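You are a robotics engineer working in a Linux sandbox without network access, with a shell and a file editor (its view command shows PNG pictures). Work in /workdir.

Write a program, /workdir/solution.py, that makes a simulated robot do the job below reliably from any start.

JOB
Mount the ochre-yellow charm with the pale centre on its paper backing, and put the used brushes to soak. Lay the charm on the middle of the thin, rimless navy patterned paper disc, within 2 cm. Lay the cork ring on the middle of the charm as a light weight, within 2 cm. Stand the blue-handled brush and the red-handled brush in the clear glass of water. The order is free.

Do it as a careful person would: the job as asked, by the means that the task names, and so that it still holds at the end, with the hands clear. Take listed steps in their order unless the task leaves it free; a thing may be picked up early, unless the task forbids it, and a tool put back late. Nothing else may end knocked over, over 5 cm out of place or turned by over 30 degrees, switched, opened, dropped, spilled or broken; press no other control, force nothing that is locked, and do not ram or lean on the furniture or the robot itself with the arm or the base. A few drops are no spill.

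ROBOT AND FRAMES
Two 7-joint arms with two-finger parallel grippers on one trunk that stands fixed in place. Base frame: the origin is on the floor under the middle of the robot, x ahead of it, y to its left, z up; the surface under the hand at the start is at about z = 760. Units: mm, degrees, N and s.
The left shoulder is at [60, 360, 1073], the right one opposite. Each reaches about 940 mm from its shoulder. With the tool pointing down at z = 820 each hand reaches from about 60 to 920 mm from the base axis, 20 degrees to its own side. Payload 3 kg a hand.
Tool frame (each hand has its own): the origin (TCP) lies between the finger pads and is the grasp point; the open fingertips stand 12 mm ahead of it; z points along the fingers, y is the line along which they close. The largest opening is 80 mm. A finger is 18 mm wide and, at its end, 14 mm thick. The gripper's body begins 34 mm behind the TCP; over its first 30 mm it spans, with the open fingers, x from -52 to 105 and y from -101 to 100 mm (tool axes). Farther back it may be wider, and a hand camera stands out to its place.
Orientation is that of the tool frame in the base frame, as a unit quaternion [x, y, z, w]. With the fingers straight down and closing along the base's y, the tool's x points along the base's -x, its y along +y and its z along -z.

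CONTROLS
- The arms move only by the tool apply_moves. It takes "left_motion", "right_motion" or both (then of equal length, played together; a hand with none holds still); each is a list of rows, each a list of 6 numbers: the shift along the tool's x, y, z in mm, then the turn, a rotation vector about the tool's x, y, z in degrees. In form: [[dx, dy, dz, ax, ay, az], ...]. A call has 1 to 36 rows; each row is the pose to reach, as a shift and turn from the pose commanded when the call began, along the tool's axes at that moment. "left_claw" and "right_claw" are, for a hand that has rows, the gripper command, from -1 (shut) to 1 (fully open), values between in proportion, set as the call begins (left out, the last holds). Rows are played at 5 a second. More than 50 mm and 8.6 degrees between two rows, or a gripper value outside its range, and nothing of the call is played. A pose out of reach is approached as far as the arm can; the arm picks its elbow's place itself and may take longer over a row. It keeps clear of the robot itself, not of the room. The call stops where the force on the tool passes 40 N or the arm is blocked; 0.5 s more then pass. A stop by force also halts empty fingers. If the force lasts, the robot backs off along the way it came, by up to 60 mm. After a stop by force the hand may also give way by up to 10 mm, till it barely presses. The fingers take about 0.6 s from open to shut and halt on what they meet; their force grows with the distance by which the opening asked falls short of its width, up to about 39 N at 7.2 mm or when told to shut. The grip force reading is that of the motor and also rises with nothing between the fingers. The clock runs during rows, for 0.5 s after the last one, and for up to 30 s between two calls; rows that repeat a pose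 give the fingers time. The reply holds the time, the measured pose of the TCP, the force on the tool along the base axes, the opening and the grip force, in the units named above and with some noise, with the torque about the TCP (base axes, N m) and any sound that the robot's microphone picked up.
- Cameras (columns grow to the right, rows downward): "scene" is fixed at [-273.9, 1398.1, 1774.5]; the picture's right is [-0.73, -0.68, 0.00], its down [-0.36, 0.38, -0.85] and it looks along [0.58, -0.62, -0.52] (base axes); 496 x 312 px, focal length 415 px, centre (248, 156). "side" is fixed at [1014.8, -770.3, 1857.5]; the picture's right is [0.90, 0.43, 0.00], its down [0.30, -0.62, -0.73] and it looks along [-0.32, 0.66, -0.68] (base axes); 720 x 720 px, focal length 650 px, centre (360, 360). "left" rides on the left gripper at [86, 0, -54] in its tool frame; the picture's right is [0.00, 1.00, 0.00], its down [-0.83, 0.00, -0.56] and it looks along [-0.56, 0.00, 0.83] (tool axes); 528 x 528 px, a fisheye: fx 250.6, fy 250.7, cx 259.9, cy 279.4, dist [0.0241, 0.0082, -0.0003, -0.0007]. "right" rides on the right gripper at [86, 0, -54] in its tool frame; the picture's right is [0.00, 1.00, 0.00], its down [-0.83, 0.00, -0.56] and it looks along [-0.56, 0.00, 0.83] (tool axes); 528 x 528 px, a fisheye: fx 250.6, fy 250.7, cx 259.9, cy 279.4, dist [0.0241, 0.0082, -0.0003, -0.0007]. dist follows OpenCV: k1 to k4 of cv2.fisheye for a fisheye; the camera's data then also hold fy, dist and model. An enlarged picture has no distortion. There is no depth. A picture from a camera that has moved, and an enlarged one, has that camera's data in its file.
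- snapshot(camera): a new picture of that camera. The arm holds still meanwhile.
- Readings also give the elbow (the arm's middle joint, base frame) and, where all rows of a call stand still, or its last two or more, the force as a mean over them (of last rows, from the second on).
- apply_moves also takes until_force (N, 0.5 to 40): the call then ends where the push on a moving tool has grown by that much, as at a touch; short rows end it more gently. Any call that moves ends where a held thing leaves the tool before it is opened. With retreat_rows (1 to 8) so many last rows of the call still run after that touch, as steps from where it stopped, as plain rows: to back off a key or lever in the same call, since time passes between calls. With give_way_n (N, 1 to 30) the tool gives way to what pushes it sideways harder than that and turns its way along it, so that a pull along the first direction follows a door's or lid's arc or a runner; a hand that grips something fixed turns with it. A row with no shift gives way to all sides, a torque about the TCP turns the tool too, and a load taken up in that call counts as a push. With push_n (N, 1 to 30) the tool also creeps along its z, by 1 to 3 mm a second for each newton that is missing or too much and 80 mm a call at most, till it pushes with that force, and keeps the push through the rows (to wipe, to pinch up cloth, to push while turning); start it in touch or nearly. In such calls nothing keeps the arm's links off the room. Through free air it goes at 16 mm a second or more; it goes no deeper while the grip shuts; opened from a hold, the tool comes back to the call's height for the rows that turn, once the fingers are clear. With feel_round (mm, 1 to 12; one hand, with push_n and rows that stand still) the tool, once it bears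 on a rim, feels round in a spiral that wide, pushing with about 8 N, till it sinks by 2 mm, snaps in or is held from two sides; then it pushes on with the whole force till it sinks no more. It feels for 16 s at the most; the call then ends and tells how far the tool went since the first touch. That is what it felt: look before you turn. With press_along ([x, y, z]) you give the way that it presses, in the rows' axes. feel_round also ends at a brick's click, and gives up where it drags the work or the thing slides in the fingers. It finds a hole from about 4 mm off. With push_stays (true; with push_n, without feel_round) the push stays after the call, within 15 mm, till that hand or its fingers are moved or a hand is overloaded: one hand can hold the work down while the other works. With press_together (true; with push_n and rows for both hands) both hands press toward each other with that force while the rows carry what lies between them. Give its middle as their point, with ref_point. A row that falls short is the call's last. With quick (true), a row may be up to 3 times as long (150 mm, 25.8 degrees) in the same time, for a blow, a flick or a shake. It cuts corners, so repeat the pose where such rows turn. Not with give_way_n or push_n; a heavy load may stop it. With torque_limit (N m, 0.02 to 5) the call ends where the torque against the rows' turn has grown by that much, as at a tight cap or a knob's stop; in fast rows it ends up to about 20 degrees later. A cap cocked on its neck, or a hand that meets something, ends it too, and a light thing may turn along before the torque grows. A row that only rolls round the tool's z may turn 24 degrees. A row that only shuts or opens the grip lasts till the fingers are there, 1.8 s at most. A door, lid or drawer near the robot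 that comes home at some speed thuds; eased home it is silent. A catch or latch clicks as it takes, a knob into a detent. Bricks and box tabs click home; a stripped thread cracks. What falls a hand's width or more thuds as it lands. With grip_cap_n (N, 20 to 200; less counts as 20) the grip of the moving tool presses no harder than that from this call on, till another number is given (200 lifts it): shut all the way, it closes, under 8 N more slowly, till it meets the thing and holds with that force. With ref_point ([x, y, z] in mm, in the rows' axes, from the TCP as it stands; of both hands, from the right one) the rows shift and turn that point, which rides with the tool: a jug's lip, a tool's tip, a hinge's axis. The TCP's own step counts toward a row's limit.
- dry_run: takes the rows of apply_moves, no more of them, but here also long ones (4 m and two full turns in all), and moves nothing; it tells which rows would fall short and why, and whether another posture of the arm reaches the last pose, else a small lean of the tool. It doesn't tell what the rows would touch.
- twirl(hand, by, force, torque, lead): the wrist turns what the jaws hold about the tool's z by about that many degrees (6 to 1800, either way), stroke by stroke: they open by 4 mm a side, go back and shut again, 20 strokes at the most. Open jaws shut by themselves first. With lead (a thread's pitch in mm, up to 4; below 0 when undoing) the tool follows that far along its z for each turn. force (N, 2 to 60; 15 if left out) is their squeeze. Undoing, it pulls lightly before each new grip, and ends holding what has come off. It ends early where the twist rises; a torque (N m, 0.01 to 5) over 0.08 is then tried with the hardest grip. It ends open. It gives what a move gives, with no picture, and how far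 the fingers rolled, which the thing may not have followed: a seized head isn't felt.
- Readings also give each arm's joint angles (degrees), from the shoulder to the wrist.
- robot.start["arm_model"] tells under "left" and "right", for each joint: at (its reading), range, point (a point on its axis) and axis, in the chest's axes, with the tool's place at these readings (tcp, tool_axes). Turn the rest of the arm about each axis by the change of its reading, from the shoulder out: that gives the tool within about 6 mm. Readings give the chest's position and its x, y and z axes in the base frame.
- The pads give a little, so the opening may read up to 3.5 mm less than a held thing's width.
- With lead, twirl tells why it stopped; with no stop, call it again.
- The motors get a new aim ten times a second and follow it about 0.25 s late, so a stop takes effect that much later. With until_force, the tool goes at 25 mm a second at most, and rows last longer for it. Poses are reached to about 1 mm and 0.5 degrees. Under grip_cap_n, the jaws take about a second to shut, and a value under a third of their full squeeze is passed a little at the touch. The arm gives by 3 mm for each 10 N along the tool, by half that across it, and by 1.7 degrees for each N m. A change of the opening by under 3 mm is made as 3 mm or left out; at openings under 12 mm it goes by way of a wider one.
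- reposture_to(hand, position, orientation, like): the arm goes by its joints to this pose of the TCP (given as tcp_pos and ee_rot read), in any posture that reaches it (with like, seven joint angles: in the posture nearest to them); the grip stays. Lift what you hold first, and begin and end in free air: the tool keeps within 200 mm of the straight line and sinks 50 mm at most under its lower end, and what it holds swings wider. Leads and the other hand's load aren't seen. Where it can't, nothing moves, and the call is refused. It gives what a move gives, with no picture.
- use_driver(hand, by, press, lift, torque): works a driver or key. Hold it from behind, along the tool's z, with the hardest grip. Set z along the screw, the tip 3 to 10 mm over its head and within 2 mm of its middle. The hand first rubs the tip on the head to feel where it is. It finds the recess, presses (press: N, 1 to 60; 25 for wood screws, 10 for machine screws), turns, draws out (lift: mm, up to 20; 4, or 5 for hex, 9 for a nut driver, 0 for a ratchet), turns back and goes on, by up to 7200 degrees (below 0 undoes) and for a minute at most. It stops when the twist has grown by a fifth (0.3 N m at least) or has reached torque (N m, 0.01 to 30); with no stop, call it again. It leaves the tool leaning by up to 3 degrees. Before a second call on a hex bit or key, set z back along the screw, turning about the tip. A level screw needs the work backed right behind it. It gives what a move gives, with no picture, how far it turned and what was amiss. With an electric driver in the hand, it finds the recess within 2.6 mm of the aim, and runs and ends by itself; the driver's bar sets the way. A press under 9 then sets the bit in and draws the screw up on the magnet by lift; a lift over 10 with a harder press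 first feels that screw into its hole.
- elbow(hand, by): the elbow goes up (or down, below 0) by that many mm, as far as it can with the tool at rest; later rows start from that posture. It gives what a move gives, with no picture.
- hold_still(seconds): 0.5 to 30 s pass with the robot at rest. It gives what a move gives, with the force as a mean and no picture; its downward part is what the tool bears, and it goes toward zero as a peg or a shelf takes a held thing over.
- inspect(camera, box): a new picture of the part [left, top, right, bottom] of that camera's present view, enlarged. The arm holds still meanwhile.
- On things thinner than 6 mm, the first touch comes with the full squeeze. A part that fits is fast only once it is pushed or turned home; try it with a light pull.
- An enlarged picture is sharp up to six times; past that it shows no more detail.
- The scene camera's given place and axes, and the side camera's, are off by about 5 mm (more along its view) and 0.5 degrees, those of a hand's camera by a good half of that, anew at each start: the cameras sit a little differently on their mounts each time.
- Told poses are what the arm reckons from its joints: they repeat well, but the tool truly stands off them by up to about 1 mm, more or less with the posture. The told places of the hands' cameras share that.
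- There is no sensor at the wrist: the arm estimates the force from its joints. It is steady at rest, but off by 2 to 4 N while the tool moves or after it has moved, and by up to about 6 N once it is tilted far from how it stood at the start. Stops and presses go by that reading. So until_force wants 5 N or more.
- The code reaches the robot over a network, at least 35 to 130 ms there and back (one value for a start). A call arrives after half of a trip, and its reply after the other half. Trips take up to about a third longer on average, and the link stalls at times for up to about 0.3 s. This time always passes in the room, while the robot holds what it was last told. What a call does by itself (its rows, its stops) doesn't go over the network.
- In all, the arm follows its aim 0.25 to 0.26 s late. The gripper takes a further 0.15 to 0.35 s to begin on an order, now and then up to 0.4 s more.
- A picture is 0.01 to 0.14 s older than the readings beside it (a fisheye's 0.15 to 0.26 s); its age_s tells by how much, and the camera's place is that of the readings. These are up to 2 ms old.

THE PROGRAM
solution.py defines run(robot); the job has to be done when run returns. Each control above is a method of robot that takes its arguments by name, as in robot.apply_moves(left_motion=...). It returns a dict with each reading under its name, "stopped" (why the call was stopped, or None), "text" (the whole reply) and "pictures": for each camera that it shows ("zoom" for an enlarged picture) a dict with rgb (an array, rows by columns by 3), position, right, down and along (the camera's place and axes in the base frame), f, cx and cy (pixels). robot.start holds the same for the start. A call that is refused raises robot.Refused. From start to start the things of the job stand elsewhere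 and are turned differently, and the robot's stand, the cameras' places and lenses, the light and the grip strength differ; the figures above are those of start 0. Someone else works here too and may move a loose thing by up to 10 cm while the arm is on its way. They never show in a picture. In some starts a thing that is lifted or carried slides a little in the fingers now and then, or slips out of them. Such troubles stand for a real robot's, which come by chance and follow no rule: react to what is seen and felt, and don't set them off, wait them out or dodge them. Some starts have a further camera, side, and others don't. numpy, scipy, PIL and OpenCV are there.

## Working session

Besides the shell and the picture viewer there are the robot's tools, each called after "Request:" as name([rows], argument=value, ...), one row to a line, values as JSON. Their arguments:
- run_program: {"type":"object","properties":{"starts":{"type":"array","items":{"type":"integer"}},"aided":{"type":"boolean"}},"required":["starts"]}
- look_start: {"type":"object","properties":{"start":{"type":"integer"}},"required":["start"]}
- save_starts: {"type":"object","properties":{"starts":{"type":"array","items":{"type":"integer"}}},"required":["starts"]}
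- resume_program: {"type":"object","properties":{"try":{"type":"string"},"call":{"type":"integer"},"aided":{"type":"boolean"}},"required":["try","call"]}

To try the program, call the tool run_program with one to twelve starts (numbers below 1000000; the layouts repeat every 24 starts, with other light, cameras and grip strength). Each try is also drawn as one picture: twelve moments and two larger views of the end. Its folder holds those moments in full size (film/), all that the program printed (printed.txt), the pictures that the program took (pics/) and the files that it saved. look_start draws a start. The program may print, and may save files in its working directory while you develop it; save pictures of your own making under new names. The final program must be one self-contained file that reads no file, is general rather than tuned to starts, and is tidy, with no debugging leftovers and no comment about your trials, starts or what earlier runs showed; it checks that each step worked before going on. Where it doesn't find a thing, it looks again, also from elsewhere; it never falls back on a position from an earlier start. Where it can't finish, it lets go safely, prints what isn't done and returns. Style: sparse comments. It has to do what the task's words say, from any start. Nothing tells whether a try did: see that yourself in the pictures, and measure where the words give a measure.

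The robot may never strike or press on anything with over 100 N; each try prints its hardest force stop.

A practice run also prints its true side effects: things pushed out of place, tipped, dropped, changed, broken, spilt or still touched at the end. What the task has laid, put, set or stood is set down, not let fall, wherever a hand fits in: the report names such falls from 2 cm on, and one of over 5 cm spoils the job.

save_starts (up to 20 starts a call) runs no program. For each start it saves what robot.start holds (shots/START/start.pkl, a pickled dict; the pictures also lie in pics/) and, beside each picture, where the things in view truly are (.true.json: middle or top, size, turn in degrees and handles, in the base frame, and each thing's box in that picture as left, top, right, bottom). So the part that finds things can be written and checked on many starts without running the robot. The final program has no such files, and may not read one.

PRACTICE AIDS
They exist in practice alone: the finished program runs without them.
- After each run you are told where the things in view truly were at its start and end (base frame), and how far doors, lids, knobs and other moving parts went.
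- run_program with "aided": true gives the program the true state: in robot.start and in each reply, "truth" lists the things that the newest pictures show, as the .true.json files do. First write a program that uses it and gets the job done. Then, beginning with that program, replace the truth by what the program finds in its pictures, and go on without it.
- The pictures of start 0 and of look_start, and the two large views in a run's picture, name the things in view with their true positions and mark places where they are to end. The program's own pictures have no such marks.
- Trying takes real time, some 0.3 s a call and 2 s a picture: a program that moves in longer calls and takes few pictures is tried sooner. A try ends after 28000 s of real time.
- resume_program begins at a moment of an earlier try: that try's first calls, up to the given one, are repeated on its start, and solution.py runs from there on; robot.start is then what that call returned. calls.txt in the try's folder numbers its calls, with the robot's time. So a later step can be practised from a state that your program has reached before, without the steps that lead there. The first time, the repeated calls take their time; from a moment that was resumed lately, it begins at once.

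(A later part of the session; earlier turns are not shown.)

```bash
        origin = hand.pos - [0, 0, self.table - TABLE]
        found = find_held_brush(hand.held, view, origin + hand.rot @ pivot, hand.rot @ way, hand.rot[:, 1])
        if found is None:
            raise Trouble(f"the {hand.held} does not lie in the fingers as it should")
        new_tip, way = (found[0] - origin) @ hand.rot, found[1] @ hand.rot
        hand.load = np.linspace(new_tip, new_tip - BRUSH * way, len(hand.load))
        return np.linalg.norm(new_tip - tip)

    def aim_brush(self, hand):
        """Bring the held brush upright over the glass; return the pose at which it stands."""
        for _ in range(5):
            tip, end = hand.load[[0, -1]]
            options = self.stand_options(hand, hand.held, tip, normalised(tip - end))
            options = cheapest((cost + abs(pose[3] - hand.pose[3]) / 300, pose) for cost, pose in options)
            if not options or options[0][0] > 9:
                raise Trouble(f"no clear way into the glass with this hold on the {hand.held}")
            pose, glass = options[0][1], self.bench.things["glass"].xy
            over = shifted(pose, OVER_GLASS)
            self.travel(hand, np.r_[over[:4], max(over[4], -15)])
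            if not self.unmoved("glass", hand.look(), 6):
                if self.bench.standing:
                    self.review_glass()
                continue
            self.travel(hand, over)
            if self.gauge_brush(hand, hand.look()) < 7:
                pose[:3] += np.r_[self.bench.things["glass"].xy - glass, 0] + axes(pose) @ (tip - hand.load[0])
                return pose
        raise Trouble(f"the {hand.held} could not be lined up with the glass")

    def soak(self, name):
        self.require(name, "glass")
        hand, ready = self.take(name, lambda: self.brush_grasps(name))
        if not ready:
            self.set_aside(hand)
            return
        self.gauge_brush(hand, hand.look())
        for _ in range(3):
            pose = self.aim_brush(hand)
            hand.move(shifted(pose, OVER_GLASS - 5))
            if hand.touch_down(pose) < 12:
                break
            self.failed.append(pose)
            hand.move(shifted(pose, OVER_GLASS), 10)
        else:
            raise Trouble(f"the {name} does not go down into the glass")
        self.note_load(hand)
        hand.let_go(GRIPS[name].release)
        hand.move(hand.pose - np.r_[45 * hand.rot[:, 2], 0, 0], 10)
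        self.review_glass()

    def review_glass(self):
        views = [self.view_of(self.bench.things["glass"].xy, 240, aside) for aside in (55, -55)]
        if not self.spot("glass", views):
            self.locate("glass")
        held = [hand.held for hand in self.hands]
        found = {name: find_standing(name, views, self.bench.things["glass"].xy) for name in BRUSHES if name not in held}
        self.bench.standing = {name: ends for name, ends in found.items() if ends}

    def recover(self):
        """Leave both hands empty and clear of the table."""
        for hand in self.hands:
            lost = hand.held if not hand.holds() else None
            if lost:
                self.note_load(hand)
                hand.let_go(GRIPS[lost].release)
            if hand.pos[2] < TABLE + 60:
                hand.move(shifted(hand.pose, TABLE + 70 - hand.pos[2]), 10)
            if hand.held:
                self.set_aside(hand)
            if lost in BRUSHES and self.bench.gap(lost, "glass") < 150:
                self.review_glass()
            if lost and lost not in self.bench.standing:
                self.locate(lost)

    # The order of work

    def undone(self, within=CENTRED):
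        steps = [name for name, base in (("charm", "disc"), ("ring", "charm")) if self.bench.gap(name, base) > within]
        return steps + [name for name in BRUSHES if name not in self.bench.standing]

    def attempt(self, action, *arguments):
        try:
            action(*arguments)
            return True
        except (Trouble, self.robot.Refused) as trouble:
            print(f"{action.__name__}: {trouble}")
            return False

    def review(self):
        if "ring" in self.bench.things:
            self.review_stack("ring")

    def work(self):
        tries = dict.fromkeys(GRIPS, 0)
        reviewed = False
        while True:
            undone = self.undone()
            steps = [name for name in undone if tries[name] < TRIES and not (name == "ring" and "charm" in undone)]
            if not steps and reviewed:
                return
            reviewed = not steps
            if not steps:
                done = self.attempt(self.review)
            else:
                name = steps[0]
                tries[name] += 1
                done = self.attempt(self.soak, name) if name in BRUSHES else self.attempt(self.lay, name, "disc" if name == "charm" else "charm")
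            if not done:
                any(self.attempt(self.recover) for _ in range(3))
                if any(hand.held for hand in self.hands):
                    return


def run(robot):
    job = Job(robot)
    job.survey()
    job.work()
    job.attempt(job.make_way, None)
    undone = job.undone(18)
    print("Not done: " + ", ".join(undone) if undone else "All done.")
E
python3 - <<'E'
s=open('p1_head.py').read()
s=s.replace('''Thing = namedtuple("Thing", "xy heading foot score")
''','''Thing = namedtuple("Thing", "xy heading foot score")
Grip = namedtuple("Grip", "opening release force widths lift")

GRIPS = {"charm": Grip(56, 52, 30, (32, 41), 1.5), "ring": Grip(80, 74, 25, (53, 63), 2.5),
         **dict.fromkeys(BRUSHES, Grip(26, 22, 200, (2, 12), 0.6))}
HOVER = 100.0       # over a thing, for the first close look
OVER_GLASS = 105.0  # a brush's tip over the glass's floor, before it goes in
HOLD = 120.0        # from a brush's tip to the fingers
LEAN = 68.0         # of a brush from level, as it is stood in the glass
CENTRED = 8.0       # a thing laid farther off than this is laid again
TRIES = 7

# Poses of the left hand; the right hand's are their mirror images.
REST = 400, 560, 1080, 20, 20
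SURVEY = ((520, 400, 1060, 0, 25), (720, 380, 1060, 40, 10), (740, 130, 1040, -50, 10),
          (790, 80, 1030, -185, 25), (560, 60, 1060, -150, 25), (430, 170, 1040, -80, 30))

WRIST = 207.0       # behind the TCP
# The gripper's body, the box on its back, the camera with its stalk, and the flange, in the tool frame.
BODY = np.array([(x, y, z) for y in range(-102, 103, 12)
                 for x, z in ((-21, -34), (0, -34), (21, -34), (-26, -56), (26, -56), (-31, -80), (31, -80), (-31, -105), (31, -105))]
                + [(x, y, z) for y in (-17, 0, 17)
                   for x, z in ((-37, -45), (-53, -45), (-53, -65), (-53, -84), (50, -80), (73, -62), (93, -50), (110, -64), (100, -86))]
                + [(*48 * np.array([np.cos(a), np.sin(a)]), z) for a in np.arange(0, 6.2, 0.4) for z in (-115, -140, -165)])
''').replace("from collections import namedtuple\n","from collections import namedtuple\nfrom copy import copy\n")
open('p1_head.py','w').write(s)
E
cat > log.py <<'E'


# ---- development logging ----
import pickle, time as _time
np.set_printoptions(suppress=True, precision=1, linewidth=220)
_N = {'charm': 'ochre-inked charm', 'disc': 'navy backing disc', 'ring': 'cork ring', 'glass': 'rinsing glass', 'blue brush': 'flat glue brush', 'red brush': 'paint brush'}
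_T, _D, _last = {}, [], {}
class _Proxy:
    def __init__(s, r): s._r = r; s.start = r.start; s.Refused = r.Refused; s.n = 0
    def __getattr__(s, k):
        def f(**kw):
            r = getattr(s._r, k)(**kw); s.n += 1; _last['n'] = s.n
            if k == 'dry_run' and 'short' in r['text']: print('   dry', r['text'][:230])
            if k in ('elbow', 'reposture_to'): print('  ', k, r[kw['hand'] + '_joint angles'])
            if k == 'apply_moves':
                ex = [l for l in r['text'].split('\n') if not l.startswith(('left', 'right', 'chest', 't:')) and 'as much as was asked' not in l]
                if ex: print('!! ', s.n, ex)
            if k == 'snapshot':
                for t in r.get('truth', []): _T[t['name']] = t
            return r
        return f
def _wrap(cls, name, after):
    old = getattr(cls, name)
    def new(self, *a, **k):
        r = old(self, *a, **k); after(self, r, *a, **k); return r
    new.__name__ = name
    setattr(cls, name, new)
def _tr(n):
    t = _T.get(_N[n]); return '' if not t else f"true {t['centre']} yaw {t['yaw']} tilt {t.get('tilt')}"
def _look(h, v):
    _D.append(dict(hand=h.name, pose=h.pose.copy(), pos=h.pos, rot=h.rot, width=h.width, mount=h.mount, held=h.held, load=None if h.load is None else h.load.copy(), call=_last['n'], truth=dict(_T)))
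    print('  look', len(_D) - 1, h.held or '', _tr(h.held) if h.held else '')
_wrap(Hand, 'look', _look)
_wrap(Hand, 'glide', lambda h, r, g, step, **k: print('   ', _last['n'], h.name, g, 'err', h.pose - g, 'w', h.width, h.joints.round().astype(int), 'STOP' if r else ''))
_wrap(Hand, 'grip', lambda h, r, o, **k: print('  grip', o, h.width))
_wrap(Hand, 'touch_down', lambda h, r, p: print('  touch', h.held, round(r, 1)))
_wrap(Job, 'spot', lambda j, r, n, *a, **k: print('  spot', n, r and (r.xy, round(r.heading), r.foot, round(r.score, 2)), _tr(n)))
_wrap(Job, 'survey', lambda j, r: print('survey', round(j.table, 1), {n: (t.xy, round(t.heading), round(t.score, 2)) for n, t in j.bench.things.items()}))
_wrap(Job, 'first_in_reach', lambda j, r, o: print('plan', r[0].name, r[1], r[2]))
_wrap(Job, 'review_glass', lambda j, r: print('standing', j.bench.standing))
def _g(j, r, h, v):
    t = _T.get(_N[h.held]); m = h.pos + h.rot @ h.load.mean(0); w = h.rot @ normalised(h.load[0] - h.load[-1])
    print('  gauge', round(r, 1), h.load[0], round(heading((h.load[0] - h.load[-1])[::2]), 1), *(('err', m - t['centre'], round(abs(np.degrees(np.arcsin(w[2]))) - t['tilt'], 1)) if t else ()))
_wrap(Job, 'gauge_brush', _g)
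_run = run
def run(robot):
    t = _time.process_time()
    try: _run(_Proxy(robot))
    finally:
        pickle.dump(_D, open('looks.pkl', 'wb')); print('cpu', round(_time.process_time() - t)); print(' ' * 2600 + '.')
E
cat > build.sh <<'E'
#!/bin/bash
cd /workdir/dev; cat p1_head.py p2_vision.py p3_hand.py p4_job.py > sol.py
if [ "$1" = log ]; then cat sol.py log.py > ../solution.py; else cp sol.py ../solution.py; fi
python3 -c "import sol"
E
chmod +x build.sh; ./build.sh log; python3 --version
cat > t7.py <<'E'
import pickle,glob,time,re,sys
from sol import *
from tr import start
np.set_printoptions(suppress=True,precision=1,linewidth=200)
class R:
    class Refused(Exception): pass
for f in sorted(glob.glob('../runs/007*/data.pkl')):
    s=int(re.search(r'start(\d+)',f).group(1)); r=R(); r.start=start(s); J=Job(r)
    D=pickle.load(open(f,'rb')); m=pickle.load(open(f.replace('data','cal2'),'rb'))
    import os
    g=f.replace('data','bench')
    if not os.path.exists(g):
        V=[View(d['pic'],d['hand'],d['pose'][:3],axes(d['pose']),d['width'],m[d['hand']]) for d in D if d['tag']=='survey']
        th={n:find_round(n,V) for n in ROUND}|{n:find_brush(n,V) for n in BRUSHES}
        pickle.dump(Bench(V,th),open(g,'wb'))
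    J.bench=pickle.load(open(g,'rb'))
    print(s,[round(t.score,2) for t in J.bench.things.values()],len(J.bench.clutter))
    for n,gen in (('charm',J.round_grasps('charm','disc')),('ring',J.round_grasps('ring','disc')),('blue',J.brush_grasps('blue brush')),('red',J.brush_grasps('red brush'))):
        t=time.time(); o=cheapest(gen)
        print('  ',n,len(o),*((round(o[0][0],1),o[0][1].name,o[0][2],o[0][3]) if o else ()),round(time.time()-t,1))
E
python3 t7.py
```

```text
Python 3.13.15
11 [0.83, 0.88, 0.9, 0.67, 0.97, 0.99] 220729
   charm 124 0.3 right [674.3  -7.5 772.  150.    0. ] [616.  -16.2 774.  150.    0. ] 3.3
   ring 93 2.6 right [476.4 383.9 773.8 230.   25. ] [616.  -16.2 776.8 140.   25. ] 3.5
   blue 109 0.2 left [ 492.5 -274.1  773.9 -177.7   30. ] [ 405.  -108.5  886.1 -180.   -38. ] 1.6
   red 0 1.5
14 [0.93, 0.8, 0.92, 0.73, 0.96, 0.98] 173637
   charm 145 0.4 left [648.9  69.  772.  -80.    0. ] [767.5  54.3 774.  -80.    0. ] 2.1
   ring 84 1.9 right [403.  228.6 773.4  10.   15. ] [767.5  54.3 776.4 180.   15. ] 2.6
   blue 30 8.4 left [707.4 -49.1 773.4  -8.1 -15. ] None 1.4
   red 155 0.4 left [506.5 131.1 773.9 -12.3  30. ] [ 431.4 -216.   886.1 -120.   -38. ] 1.4
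15 [0.85, 0.86, 0.87, 0.65, 0.95, 0.98] 136836
   charm 72 1.3 left [ 789.9   -6.8  773.4 -180.    15. ] [ 708.4  -66.4  775.4 -140.    15. ] 1.9
   ring 333 0.4 right [497.3 163.5 772.   50.    0. ] [708.4 -66.4 775.   70.    0. ] 2.6
   blue 18 8.6 left [ 732.6 -118.2  773.7 -183.6   20. ] None 1.3
   red 98 1.6 left [610.  139.6 773.9  84.3  30. ] [ 582.6 -177.6  886.1 -105.   -38. ] 1.3
18 [0.92, 0.74, 0.88, 0.72, 0.97, 0.98] 209227
   charm 209 0.3 right [579.3 168.2 772.  150.    0. ] [580.1  56.5 774.  150.    0. ] 2.9
   ring 383 0.2 right [451.6 163.7 772.   90.    0. ] [580.1  56.5 775.   90.    0. ] 3.2
   blue 34 1.4 left [649.9 -34.4 773.8  86.5  38. ] [ 296.6 -114.1  886.9 -150.   -30. ] 1.6
   red 113 1.3 left [ 512.  -194.7  773.7  -71.9   20. ] [ 303.4 -119.   885.  -135.   -48. ] 1.7
20 [0.89, 0.8, 0.89, 0.68, 0.96, 0.97] 92696
   charm 61 1.6 left [760.8 119.3 773.4 -70.  -15. ] [868.1 187.8 775.4 -20.  -15. ] 2.1
   ring 157 1.8 left [ 553.2  513.7  773.4 -100.   -15. ] [868.1 187.8 776.4 -20.  -15. ] 2.6
   blue 101 2.5 right [ 675.1 -109.9  773.7  -98.7   20. ] [ 573.2 -290.1  885.    90.   -48. ] 1.2
   red 154 0.4 right [570.5  -1.3 773.9  26.   30. ] [ 573.2 -288.8  886.1   90.   -38. ] 1.2
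22 [0.91, 0.86, 0.86, 0.71, 0.98, 0.97] 98059
   charm 13 5.9 right [870.1 -47.1 773.9 190.   33. ] [840.7  12.4 775.9 190.   33. ] 1.5
   ring 97 2.6 left [ 619.6  346.8  773.8 -100.    25. ] [ 840.7   12.4  776.8 -190.    25. ] 2.1
   blue 45 7.4 right [ 792.9 -123.4  772.    83.8    0. ] None 1.2
   red 108 0.8 right [ 609.2 -209.9  773.9  -92.1   30. ] [ 732.1 -351.7  886.1   60.   -38. ] 1.2
4 [0.88, 0.95, 0.89, 0.7, 0.97, 0.96] 302633
   charm 175 0.4 right [606.4  87.2 772.   50.    0. ] [653. 112. 774.  50.   0.] 4.5
   ring 283 0.4 right [323.7 344.9 772.  120.    0. ] [653. 112. 775. 120.   0.] 5.3
   blue 6 8.9 right [ 544.9 -110.2  773.8   92.1   38. ] None 1.7
   red 144 0.1 left [ 375.4  -86.2  773.9 -149.6   30. ] [ 344.8 -336.9  886.1 -150.   -38. ] 1.9
9 [0.9, 0.86, 0.91, 0.65, 0.96, 0.99] 133960
   charm 13 3.2 left [ 877.4   74.9  773.9 -180.    33. ] [ 773.7  -25.1  775.9 -160.    33. ] 2.6
   ring 149 1.6 left [ 572.6  388.3  773.4 -130.   -15. ] [773.7 -25.1 776.4 -70.  -15. ] 3.5
   blue 0 1.4
   red 100 7.2 left [ 564.5 -120.5  772.   -12.6    0. ] None 1.3
```

```bash
cd /workdir/dev && wc -l p*.py log.py build.sh t7.py && cat p1_head.py p2_vision.py
```

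```text
   93 p1_head.py
  354 p2_vision.py
  186 p3_hand.py
  466 p4_job.py
   50 log.py
    4 build.sh
   20 t7.py
 1173 total
"""Lay the ochre charm on its navy disc and the cork ring on the charm; stand two brushes in the glass.

A pose is [x, y, z, yaw, tilt]. The fingers always close level; the hand camera lies opposite the yaw's
heading, and a positive tilt points the fingers toward the camera's side.
"""

import re
from collections import namedtuple
from copy import copy
from itertools import combinations, product

import cv2
import numpy as np
from scipy import ndimage
from scipy.optimize import least_squares
from scipy.spatial import cKDTree
from scipy.spatial.transform import Rotation

TABLE = 760.0
AREA = (180.0, -620.0), (1060.0, 700.0)
WORK_RADIUS = 1000.0
MAP_CELL = 3.0
BRUSH, HEAD = 180.0, 45.0
FLOOR, RIM = 6.0, 85.0
RADIUS = {"disc": 19.0, "charm": 19.0, "ring": 30.0, "glass": 37.0}
HEIGHT = {"disc": 0.5, "charm": 8.0, "ring": 12.0, "glass": RIM}
BRUSHES = "blue brush", "red brush"

Thing = namedtuple("Thing", "xy heading foot score")
Grip = namedtuple("Grip", "opening release force widths lift")

GRIPS = {"charm": Grip(56, 52, 30, (32, 41), 1.5), "ring": Grip(80, 74, 25, (53, 63), 2.5),
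         **dict.fromkeys(BRUSHES, Grip(26, 22, 200, (2, 12), 0.6))}
HOVER = 100.0       # over a thing, for the first close look
OVER_GLASS = 105.0  # a brush's tip over the glass's floor, before it goes in
HOLD = 120.0        # from a brush's tip to the fingers
LEAN = 68.0         # of a brush from level, as it is stood in the glass
CENTRED = 8.0       # a thing laid farther off than this is laid again
TRIES = 7

# Poses of the left hand; the right hand's are their mirror images.
REST = 400, 560, 1080, 20, 20
SURVEY = ((520, 400, 1060, 0, 25), (720, 380, 1060, 40, 10), (740, 130, 1040, -50, 10),
          (790, 80, 1030, -185, 25), (560, 60, 1060, -150, 25), (430, 170, 1040, -80, 30))

WRIST = 207.0       # behind the TCP
# The gripper's body, the box on its back, the camera with its stalk, and the flange, in the tool frame.
BODY = np.array([(x, y, z) for y in range(-102, 103, 12)
                 for x, z in ((-21, -34), (0, -34), (21, -34), (-26, -56), (26, -56), (-31, -80), (31, -80), (-31, -105), (31, -105))]
                + [(x, y, z) for y in (-17, 0, 17)
                   for x, z in ((-37, -45), (-53, -45), (-53, -65), (-53, -84), (50, -80), (73, -62), (93, -50), (110, -64), (100, -86))]
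                + [(*48 * np.array([np.cos(a), np.sin(a)]), z) for a in np.arange(0, 6.2, 0.4) for z in (-115, -140, -165)])


class Trouble(Exception):
    """A step did not go as it should."""


# Geometry

def unit(degrees):
    return np.array([np.cos(np.radians(degrees)), np.sin(np.radians(degrees))])


def heading(vector):
    return float(np.degrees(np.arctan2(vector[1], vector[0])))


def wrap(degrees, about=0.0):
    return (degrees - about + 180.0) % 360.0 - 180.0 + about


def distance(a, b):
    return float(np.hypot(a[0] - b[0], a[1] - b[1]))


def normalised(vectors):
    return vectors / np.linalg.norm(vectors, axis=-1, keepdims=True)


def axes(pose):
    (cy, sy), (ct, st) = unit(pose[3]), unit(pose[4])
    return np.array([[-cy, -sy, 0], [-sy, cy, 0], [0, 0, -1]]) @ np.array([[ct, 0, st], [0, 1, 0], [-st, 0, ct]])


def shifted(pose, up=0.0, ahead=0.0, aside=0.0):
    return pose + np.r_[ahead * unit(pose[3]) + aside * unit(pose[3] + 90), up, 0, 0]


def fingertip_depth(tilt):
    return float(abs(unit(tilt)) @ [12.0, 7.0])


# Seeing

def level(low, high, z, cell=1.0):
    x, y = np.meshgrid(np.arange(low[0], high[0], cell), np.arange(low[1], high[1], cell), indexing="ij")
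    return np.stack([x, y, np.full(x.shape, z)], -1).astype(np.float32)


def blur(image, sigma):
    return cv2.GaussianBlur(image.astype(np.float32), (0, 0), sigma)


def ramp(value, zero, one):
    return np.clip((value - zero) / (one - zero), 0.0, 1.0)


def summit(score, at):
    """Sub-cell place and sharpness of a peak."""
    around = np.pad(score, 1, mode="edge")[at[0]:at[0] + 3, at[1]:at[1] + 3]
    before, after = np.array([around[0, 1], around[1, 0]]), np.array([around[2, 1], around[1, 2]])
    bend = np.maximum(2 * around[1, 1] - before - after, 1e-6)
    return at + np.clip((after - before) / (2 * bend), -0.5, 0.5), bend


def best_cell(score):
    return np.array(np.unravel_index(np.argmax(score), score.shape))


class View:
    """A hand camera's fisheye picture. Its tones are log brightness, redness and yellowness against the table."""

    def __init__(self, picture, name, pos, rot, width, mount):
        self.name = name
        self.rgb = np.asarray(picture["rgb"], np.float32)
        self.told = np.array(picture["position"], float), np.array([picture[k] for k in ("right", "down", "along")])
        self.focal = np.float32([picture["f"], picture["fy"]])
        self.centre = np.float32([picture["cx"], picture["cy"]])
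        self.lens = np.float32([*picture["dist"][::-1], 1.0])
        self.remount(mount)
        self.clear = self.unhidden(pos, rot, width)
        colours, seen = self.sample(self.rgb, level((400, -500), (900, 550), TABLE, 8))
        colours = colours[seen] if seen.sum() > 100 else self.rgb[self.clear > 0]
        order = np.argsort(colours.sum(1))
        logs = np.log(self.rgb / (colours[order[len(order) * 2 // 5:len(order) * 4 // 5]].mean(0) + 1) + 0.08)
        self.tones = np.dstack([logs.mean(-1), logs[..., 0] - logs[..., 1], logs[..., 1] - logs[..., 2]])

    def remount(self, mount):
        eye, rot = self.told
        self.eye = np.float32(eye + mount[:3] @ rot - [0, 0, mount[6]])
        self.rot = np.float32(Rotation.from_rotvec(mount[3:6], degrees=True).as_matrix() @ rot)

    def pixels(self, points):
        ray = (np.float32(points) - self.eye) @ self.rot.T
        side = np.hypot(ray[..., 0], ray[..., 1]) + 1e-6
        angle = np.minimum(np.arctan2(side, ray[..., 2]), 1.6)
        bent = angle * np.polyval(self.lens, angle * angle)
        return ray[..., :2] * (bent / side)[..., None] * self.focal + self.centre

    def unhidden(self, pos, rot, width):
        mask = np.zeros(self.rgb.shape[:2], np.uint8)
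        cv2.circle(mask, tuple(int(c) for c in self.centre), int(1.15 * self.focal[0]), 1, -1)
        half = width / 2
        boxes = [((-21, 21), (y, y + 20), (-110, -34)) for y in range(-100, 100, 20)]
        for s in (-1, 1):
            boxes += [((-10, 10), (s * half, s * (half + 15)), (-10, 13)),
                      ((-11, 11), (s * (half + 4), s * (half + 27)), (-36, -10))]
        for box in boxes:
            corners = np.array(list(product(*box))) @ rot.T + pos
            cv2.fillConvexPoly(mask, cv2.convexHull(self.pixels(corners).astype(np.int32)), 0)
        return cv2.erode(mask, np.ones((13, 13), np.uint8), borderValue=0)

    def sample(self, image, points):
        at = self.pixels(points)
        return cv2.remap(image, at, None, cv2.INTER_LINEAR), cv2.remap(self.clear, at, None, cv2.INTER_NEAREST) > 0

    def at(self, points):
        return self.sample(self.tones, points)

    def steepness(self, points):
        ray = self.eye - points
        return ray[..., 2] / np.linalg.norm(ray, axis=-1)


def table_matches(views):
    """Places where two views show the same patch of table."""
    cell, half, reach = 1.5, 14, 13
    grid = level(*AREA, TABLE, cell)
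    flats = []
    for view in views:
        tones, seen = view.at(grid)
        usable = ndimage.minimum_filter(seen, 2 * (half + reach) + 1, mode="constant") & (view.steepness(grid) > 0.62)
        flats.append((blur(tones[..., 0], 0.8) - blur(tones[..., 0], 5), usable))
    for (a, (first, in_first)), (b, (second, in_second)) in combinations(enumerate(flats), 2):
        for i, j in np.argwhere((in_first & in_second)[::30, ::30]) * 30:
            wide = half + reach
            score = cv2.matchTemplate(second[i - wide:i + wide + 1, j - wide:j + wide + 1],
                                      first[i - half:i + half + 1, j - half:j + half + 1], cv2.TM_CCOEFF_NORMED)
            if score.max() > 0.8:
                peak, bend = summit(score, best_cell(score))
                yield (a, b), (grid[i, j], grid[i, j] + [*(peak - reach) * cell, 0]), np.sqrt(np.minimum(bend / 0.15, 1))


def calibrate(views):
    """For each hand: its camera's shift and turn on the mount, and how far the table lies above TABLE."""
    matches = list(table_matches(views))
    fit = np.zeros(13)
    if len(matches) > 60:
        index, places, weight = map(np.array, zip(*matches))
        eyes, rots = (np.array([v.told[k] for v in views])[index] for k in (0, 1))
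        hand = np.array([int(v.name == "right") for v in views])[index]
        rays = np.einsum("nkij,nkj->nki", rots, places - eyes)
        spread = np.array([3, 3, 5, 0.3, 0.3, 0.3] * 2 + [3])

        def misfit(x):
            mounts = x[:12].reshape(2, 6)
            turned = Rotation.from_rotvec(mounts[:, 3:], degrees=True).as_matrix()[hand] @ rots
            eye = eyes + np.einsum("nki,nkij->nkj", mounts[hand, :3], rots)
            ray = np.einsum("nki,nkij->nkj", rays, turned)
            hit = eye[..., :2] + ray[..., :2] * (TABLE + x[12] - eye[..., 2:]) / ray[..., 2:]
            return np.r_[((hit[:, 0] - hit[:, 1]) * weight).ravel(), 0.5 * x / spread]

        for loss, scale in (("soft_l1", 2.0), ("cauchy", 0.7)):
            fit = least_squares(misfit, fit, loss=loss, f_scale=scale, x_scale=spread).x
    return {"left": np.r_[fit[:6], fit[12]], "right": fit[6:]}


def surface_seen(views, height):
    """For each view: where others agree that it shows a surface at this height, and where it looks at all."""
    grid = level(*AREA, TABLE + height, MAP_CELL / 2)
    detail, power, paper, covered = [], [], [], []
    for view in views:
        tones, seen = view.at(grid)
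        detail.append(blur(tones, 1.2) - blur(tones, 4))
        power.append(blur((detail[-1] ** 2).sum(-1), 3.5)[::2, ::2] + 1e-5)
        paper.append((power[-1] < 0.02 ** 2) & (tones[::2, ::2, 0] > 0.1))
        covered.append((seen & (view.steepness(grid) > 0.5))[::2, ::2])
    votes = np.zeros(np.shape(covered), int)
    for a, b in combinations(range(len(views)), 2):
        if distance(views[a].eye, views[b].eye) > 90:
            alike = 2 * blur((detail[a] * detail[b]).sum(-1), 3.5)[::2, ::2] / (power[a] + power[b])
            votes[[a, b]] += ((alike > 0.75) | (paper[a] & paper[b])) & covered[a] & covered[b]
    return votes >= 2, np.array(covered)


def table_top(bare):
    """The table from its near edge on."""
    parts, _ = ndimage.label(ndimage.binary_opening(bare, iterations=3))
    if not parts.any():
        return np.ones(bare.shape, bool)
    cells = np.argwhere(parts == np.bincount(parts[parts > 0]).argmax())
    top = cv2.fillConvexPoly(np.zeros(bare.shape, np.uint8), cv2.convexHull(np.int32(cells[:, ::-1])), 1)
    return ndimage.minimum_filter(np.maximum.accumulate(top), 9) > 0


def map_table(views):
    """Where the table is bare, and the heights left when every line of sight to it is carved away."""
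    through, covered = surface_seen(views, 0)
    bare = through.sum(0) >= 3
    through |= surface_seen(views, 5)[0] | surface_seen(views, 11)[0]
    top = table_top(bare)
    states = np.uint8(covered & top) * (1 + np.uint8(through))
    grid = level(*AREA, 0, MAP_CELL)[..., :2]
    heights = np.zeros(top.shape)
    for height in range(5, 111, 5):
        free, blocked = 0, 0
        for view, state in zip(views, states):
            spot = view.eye[:2] + (grid - view.eye[:2]) / (1 - height / (view.eye[2] - TABLE))
            at = np.float32((spot - AREA[0]) / MAP_CELL)[..., ::-1].copy()
            behind = cv2.remap(np.ascontiguousarray(state), at, None, cv2.INTER_NEAREST)
            free, blocked = free + (behind == 2), blocked + (behind == 1)
        heights[(blocked >= 2) & (blocked > 6 * free) & (heights >= height - 40)] = height
    return bare & top, ndimage.grey_opening(heights * top, 3)


def flatten(views, grid):
    """The views laid over each other on a plane: tones, edge directions (as doubled angles) and cover."""
    tones, edges, total = 0, 0, 0
    for view in views:
        flat, seen = view.at(grid)
        weight = seen * np.maximum(view.steepness(grid), 0.2) ** 4
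        across, along = np.gradient(blur(flat, 0.8) * np.float32([1, 1.5, 1.5]), axis=(0, 1))
        strength = (across ** 2 + along ** 2).sum(-1) + 0.012 ** 2
        edges = edges + weight * ((across + 1j * along) ** 2).sum(-1) / strength
        tones, total = tones + flat * weight[..., None], total + weight
    return tones / (total[..., None] + 1e-9), edges / (total + 1e-9), total > 0


def offsets(radius, cell):
    steps = np.arange(-int(radius / cell) - 3, int(radius / cell) + 4) * cell
    return steps[:, None] + 1j * steps


def filtered(image, kernel):
    return cv2.filter2D(np.float32(image), -1, np.float32(kernel), borderType=cv2.BORDER_CONSTANT)


def band_mean(image, inner, outer, cell):
    radius = abs(offsets(outer, cell))
    band = (radius >= inner) & (radius <= outer)
    return filtered(image, band / band.sum())


def roundness(edges, radius, cell):
    """For each place, the share of a circle round it that edges follow."""
    spoke = offsets(radius, cell)
    band = np.exp(-0.5 * ((abs(spoke) - radius) / (0.8 * cell)) ** 2)
    kernel = band / band.sum() * np.exp(2j * np.angle(spoke))
    return filtered(edges.real, kernel.real) + filtered(edges.imag, kernel.imag)


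def charm_score(tones, edges, cell):
    _, red, yellow = np.moveaxis(tones, -1, 0)
    ochre = ramp(yellow - red, 0.03, 0.12) * ramp(yellow, 0.08, 0.18)
    paler = band_mean(yellow, 12, 17, cell) - band_mean(yellow, 0, 6, cell)
    return (roundness(edges, 17.8, cell) * ramp(band_mean(ochre, 12, 17, cell), 0.3, 0.65)
            * ramp(paler, 0.04, 0.14) * ramp(band_mean(ochre, 21, 27, cell), 0.9, 0.7))


def disc_score(tones, edges, cell):
    light, red, yellow = np.moveaxis(blur(tones, 1.2 / cell), -1, 0)
    navy = ramp(light, -0.05, -0.25) * ramp(yellow, -0.02, -0.07) * ramp(abs(red + 0.08), 0.15, 0.09)
    share = np.minimum(band_mean(navy, 0, 12, cell), band_mean(navy, 12, 18, cell))
    return roundness(edges, 19.3, cell) * ramp(share, 0.12, 0.35) * ramp(band_mean(yellow, 0, 14, cell), -0.24, -0.18)


def ring_score(tones, edges, cell):
    _, red, yellow = np.moveaxis(tones, -1, 0)
    cork = ramp(yellow, 0.13, 0.22) * ramp(red, 0.03, 0.09)
    return ((0.6 * roundness(edges, 29.5, cell) + 0.4 * roundness(edges, 14.3, cell))
            * ramp(band_mean(cork, 17, 28, cell), 0.5, 0.8) * ramp(band_mean(cork, 36, 42, cell), 0.9, 0.6))


def glass_score(tones, edges, cell):
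    light, red, yellow = np.moveaxis(tones, -1, 0)
    grey = ramp(np.hypot(red + 0.05, yellow + 0.03), 0.2, 0.12)
    darker, cooler = (band_mean(tone, 37, 48, cell) - band_mean(tone, 0, 30, cell)
                      for tone in (light, np.clip(red, -0.1, 0.06)))
    return (roundness(edges, 31.5, cell) * ramp(band_mean(grey, 10, 30, cell), 0.3, 0.5)
            * ramp(darker, 0.55, 0.35) * ramp(cooler, -0.005, 0.03))


# name: score, height of the circle that it goes by, least score
ROUND = {"charm": (charm_score, 7.5, 0.5), "disc": (disc_score, 0.5, 0.45),
         "ring": (ring_score, 11.0, 0.5), "glass": (glass_score, 55.0, 0.45)}


def window(near, reach):
    return AREA if near is None else (near[:2] - reach, near[:2] + reach)


def find_round(name, views, near=None, reach=160, foot=0.0):
    score_of, height, least = ROUND[name]
    cell = 1.5 if near is None else 1.0
    grid = level(*window(near, reach), TABLE + foot + height, cell)
    tones, edges, _ = flatten(views, grid)
    score = score_of(tones, edges, cell) * (np.hypot(grid[..., 0], grid[..., 1]) < WORK_RADIUS)
    if score.max() < least:
        return None
    xy = grid[0, 0, :2] + summit(score, best_cell(score))[0] * cell
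    return Thing(xy, eyelet_heading(views, xy) if name == "charm" else 0.0, foot, float(score.max()))


def eyelet_heading(views, xy):
    angles = np.arange(0, 360, 3)
    spokes = xy + unit(angles).T[:, None] * np.arange(25.0, 35.0)[:, None]
    tones = flatten(views, np.dstack([spokes, np.full(spokes.shape[:2], TABLE + 3)]))[0]
    dark = np.mean(-tones[..., 0] - np.maximum(tones[..., 2] - 0.1, 0), axis=1)
    narrow, wide = (ndimage.gaussian_filter1d(dark, s, mode="wrap") for s in (1.5, 6))
    return float(angles[np.argmax(narrow - wide)])


def paint(name, tones):
    _, red, yellow = np.moveaxis(tones, -1, 0)
    if name == "red brush":
        return ramp(red - np.maximum(yellow, 0), 0.14, 0.28)
    return ramp(red, -0.13, -0.25) * ramp(yellow, -0.08, -0.16)


def brass(tones):
    return ramp(tones[..., 2], 0.14, 0.3)


def brush_on_line(name, views, middle, way):
    """The brush that best explains the colours along a line on the table."""
    along, across = np.arange(-200.0, 201.0), np.arange(-12.0, 13.0)
    spots = middle + along[:, None, None] * way + across[:, None] * [-way[1], way[0]]
    tones, _, seen = flatten(views, np.dstack([spots, np.full(spots.shape[:2], TABLE + 4)]))
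    core, rim = abs(across) <= 3, abs(across) >= 10
    coloured = paint(name, tones)
    handle = coloured[:, core].max(1) - coloured[:, rim].mean(1)
    head = brass(tones)[:, core].max(1)
    known = seen[:, core].all(1)
    fits = []
    for sign, collar in product((1, -1), along[60:-60]):
        on = (along - collar) * sign
        in_handle, in_head = (on < 0) & (on >= HEAD - BRUSH), (on >= 0) & (on < HEAD)
        fit = ((handle - 0.5) * known)[in_handle].sum() + ((head - 0.5) * known)[in_head].sum()
        fits.append((fit, sign, collar, handle[in_handle].mean() * ramp(head[in_head].mean(), 0.1, 0.4)))
    _, sign, collar, score = max(fits)
    return Thing(middle + way * (collar - sign * (BRUSH / 2 - HEAD)), heading(way * sign), 0.0, float(score))


def find_brush(name, views, near=None, reach=220):
    grid = level(*window(near, reach), TABLE + 4, 1.5 if near is None else 1.0)
    mask = paint(name, flatten(views, grid)[0]) > 0.5
    spots, parts = grid[mask][:, :2], ndimage.label(ndimage.binary_dilation(mask))[0][mask]
    found = []
    for part in np.flatnonzero(np.bincount(parts) > 50):
        own = spots[parts == part]
        for _ in range(3):
            middle = own.mean(0)
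            normal, way = np.linalg.eigh(np.cov(own.T))[1].T
            close = (abs((spots - middle) @ normal) < 6) & (abs((spots - middle) @ way) < 110)
            own = spots[close] if close.sum() > 50 else own
        found.append(brush_on_line(name, views, middle, way))
    return max((f for f in found if f.score > 0.6), key=lambda f: f.score, default=None)


def find_standing(name, views, glass):
    """Tip and end of a brush that stands in the glass on its bristles."""
    feet = np.array([(x, y, FLOOR + 2) for x, y in product(range(-25, 26, 5), repeat=2) if np.hypot(x, y) < 28])
    rims = np.array([(*r * unit(a), RIM) for r in (29, 21, 12) for a in range(0, 360, 90 // r)])
    ways = normalised((rims[:, None] - feet).reshape(-1, 3))
    tips = np.tile(feet, (len(rims), 1)) + [*glass, TABLE]
    along = np.arange(66, BRUSH + 24, 4)
    points = tips[:, None] + ways[:, None] * along[:, None]
    shown = np.array([view.sample(blur(ndimage.maximum_filter(paint(name, view.tones), 3), 1), points)[0] for view in views])
    match = shown[..., along < BRUSH].mean(2)
    best = np.argmax(match.mean(0) - 0.2 * shown[..., along > BRUSH].mean((0, 2)))
    return (tips[best], tips[best] + BRUSH * ways[best]) if match[:, best].min() > 0.65 else None


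def find_held_brush(name, view, pivot, way, side):
    """Tip and direction of a brush that may have slid or turned in the pads, from the two ends of its head."""
    along, across = np.arange(15.0, 240.0, 0.5), np.arange(-14.0, 15.0)
    line = pivot + along[:, None] * way
    tones, _ = view.at(line[:, None] + across[:, None] * side)
    core, rim = abs(across) <= 3, abs(across) >= 11
    handle = paint(name, tones)[:, core].max(1)
    warmth = tones[..., 1] + tones[..., 2]
    head = brass(tones)[:, core].max(1) * ramp(warmth[:, core].mean(1) - warmth[:, rim].mean(1), 0.05, 0.2)
    collar = int(np.argmax(np.cumsum(handle - 0.5)))
    tip = collar + int(np.argmax(np.cumsum(head[collar:] - 0.4)))
    if collar < 10 or tip - collar < 40:
        return None
    turns, reaches = np.meshgrid(np.radians(np.arange(-45, 45, 0.25)), np.arange(60, BRUSH, 0.5))
    ways = np.cos(turns)[..., None] * way + np.sin(turns)[..., None] * np.cross(side, way)
    misfit = (0.02 * turns) ** 2
    for index, short in ((tip, 0), (collar, HEAD)):
        rays = pivot + ways * (reaches - short)[..., None] - view.eye
        misfit += ((normalised(rays) - normalised(line[index] - view.eye)) ** 2).sum(-1)
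    best = tuple(best_cell(-misfit))
    return (pivot + ways[best] * reaches[best], ways[best]) if misfit[best] < 0.03 ** 2 else None
```

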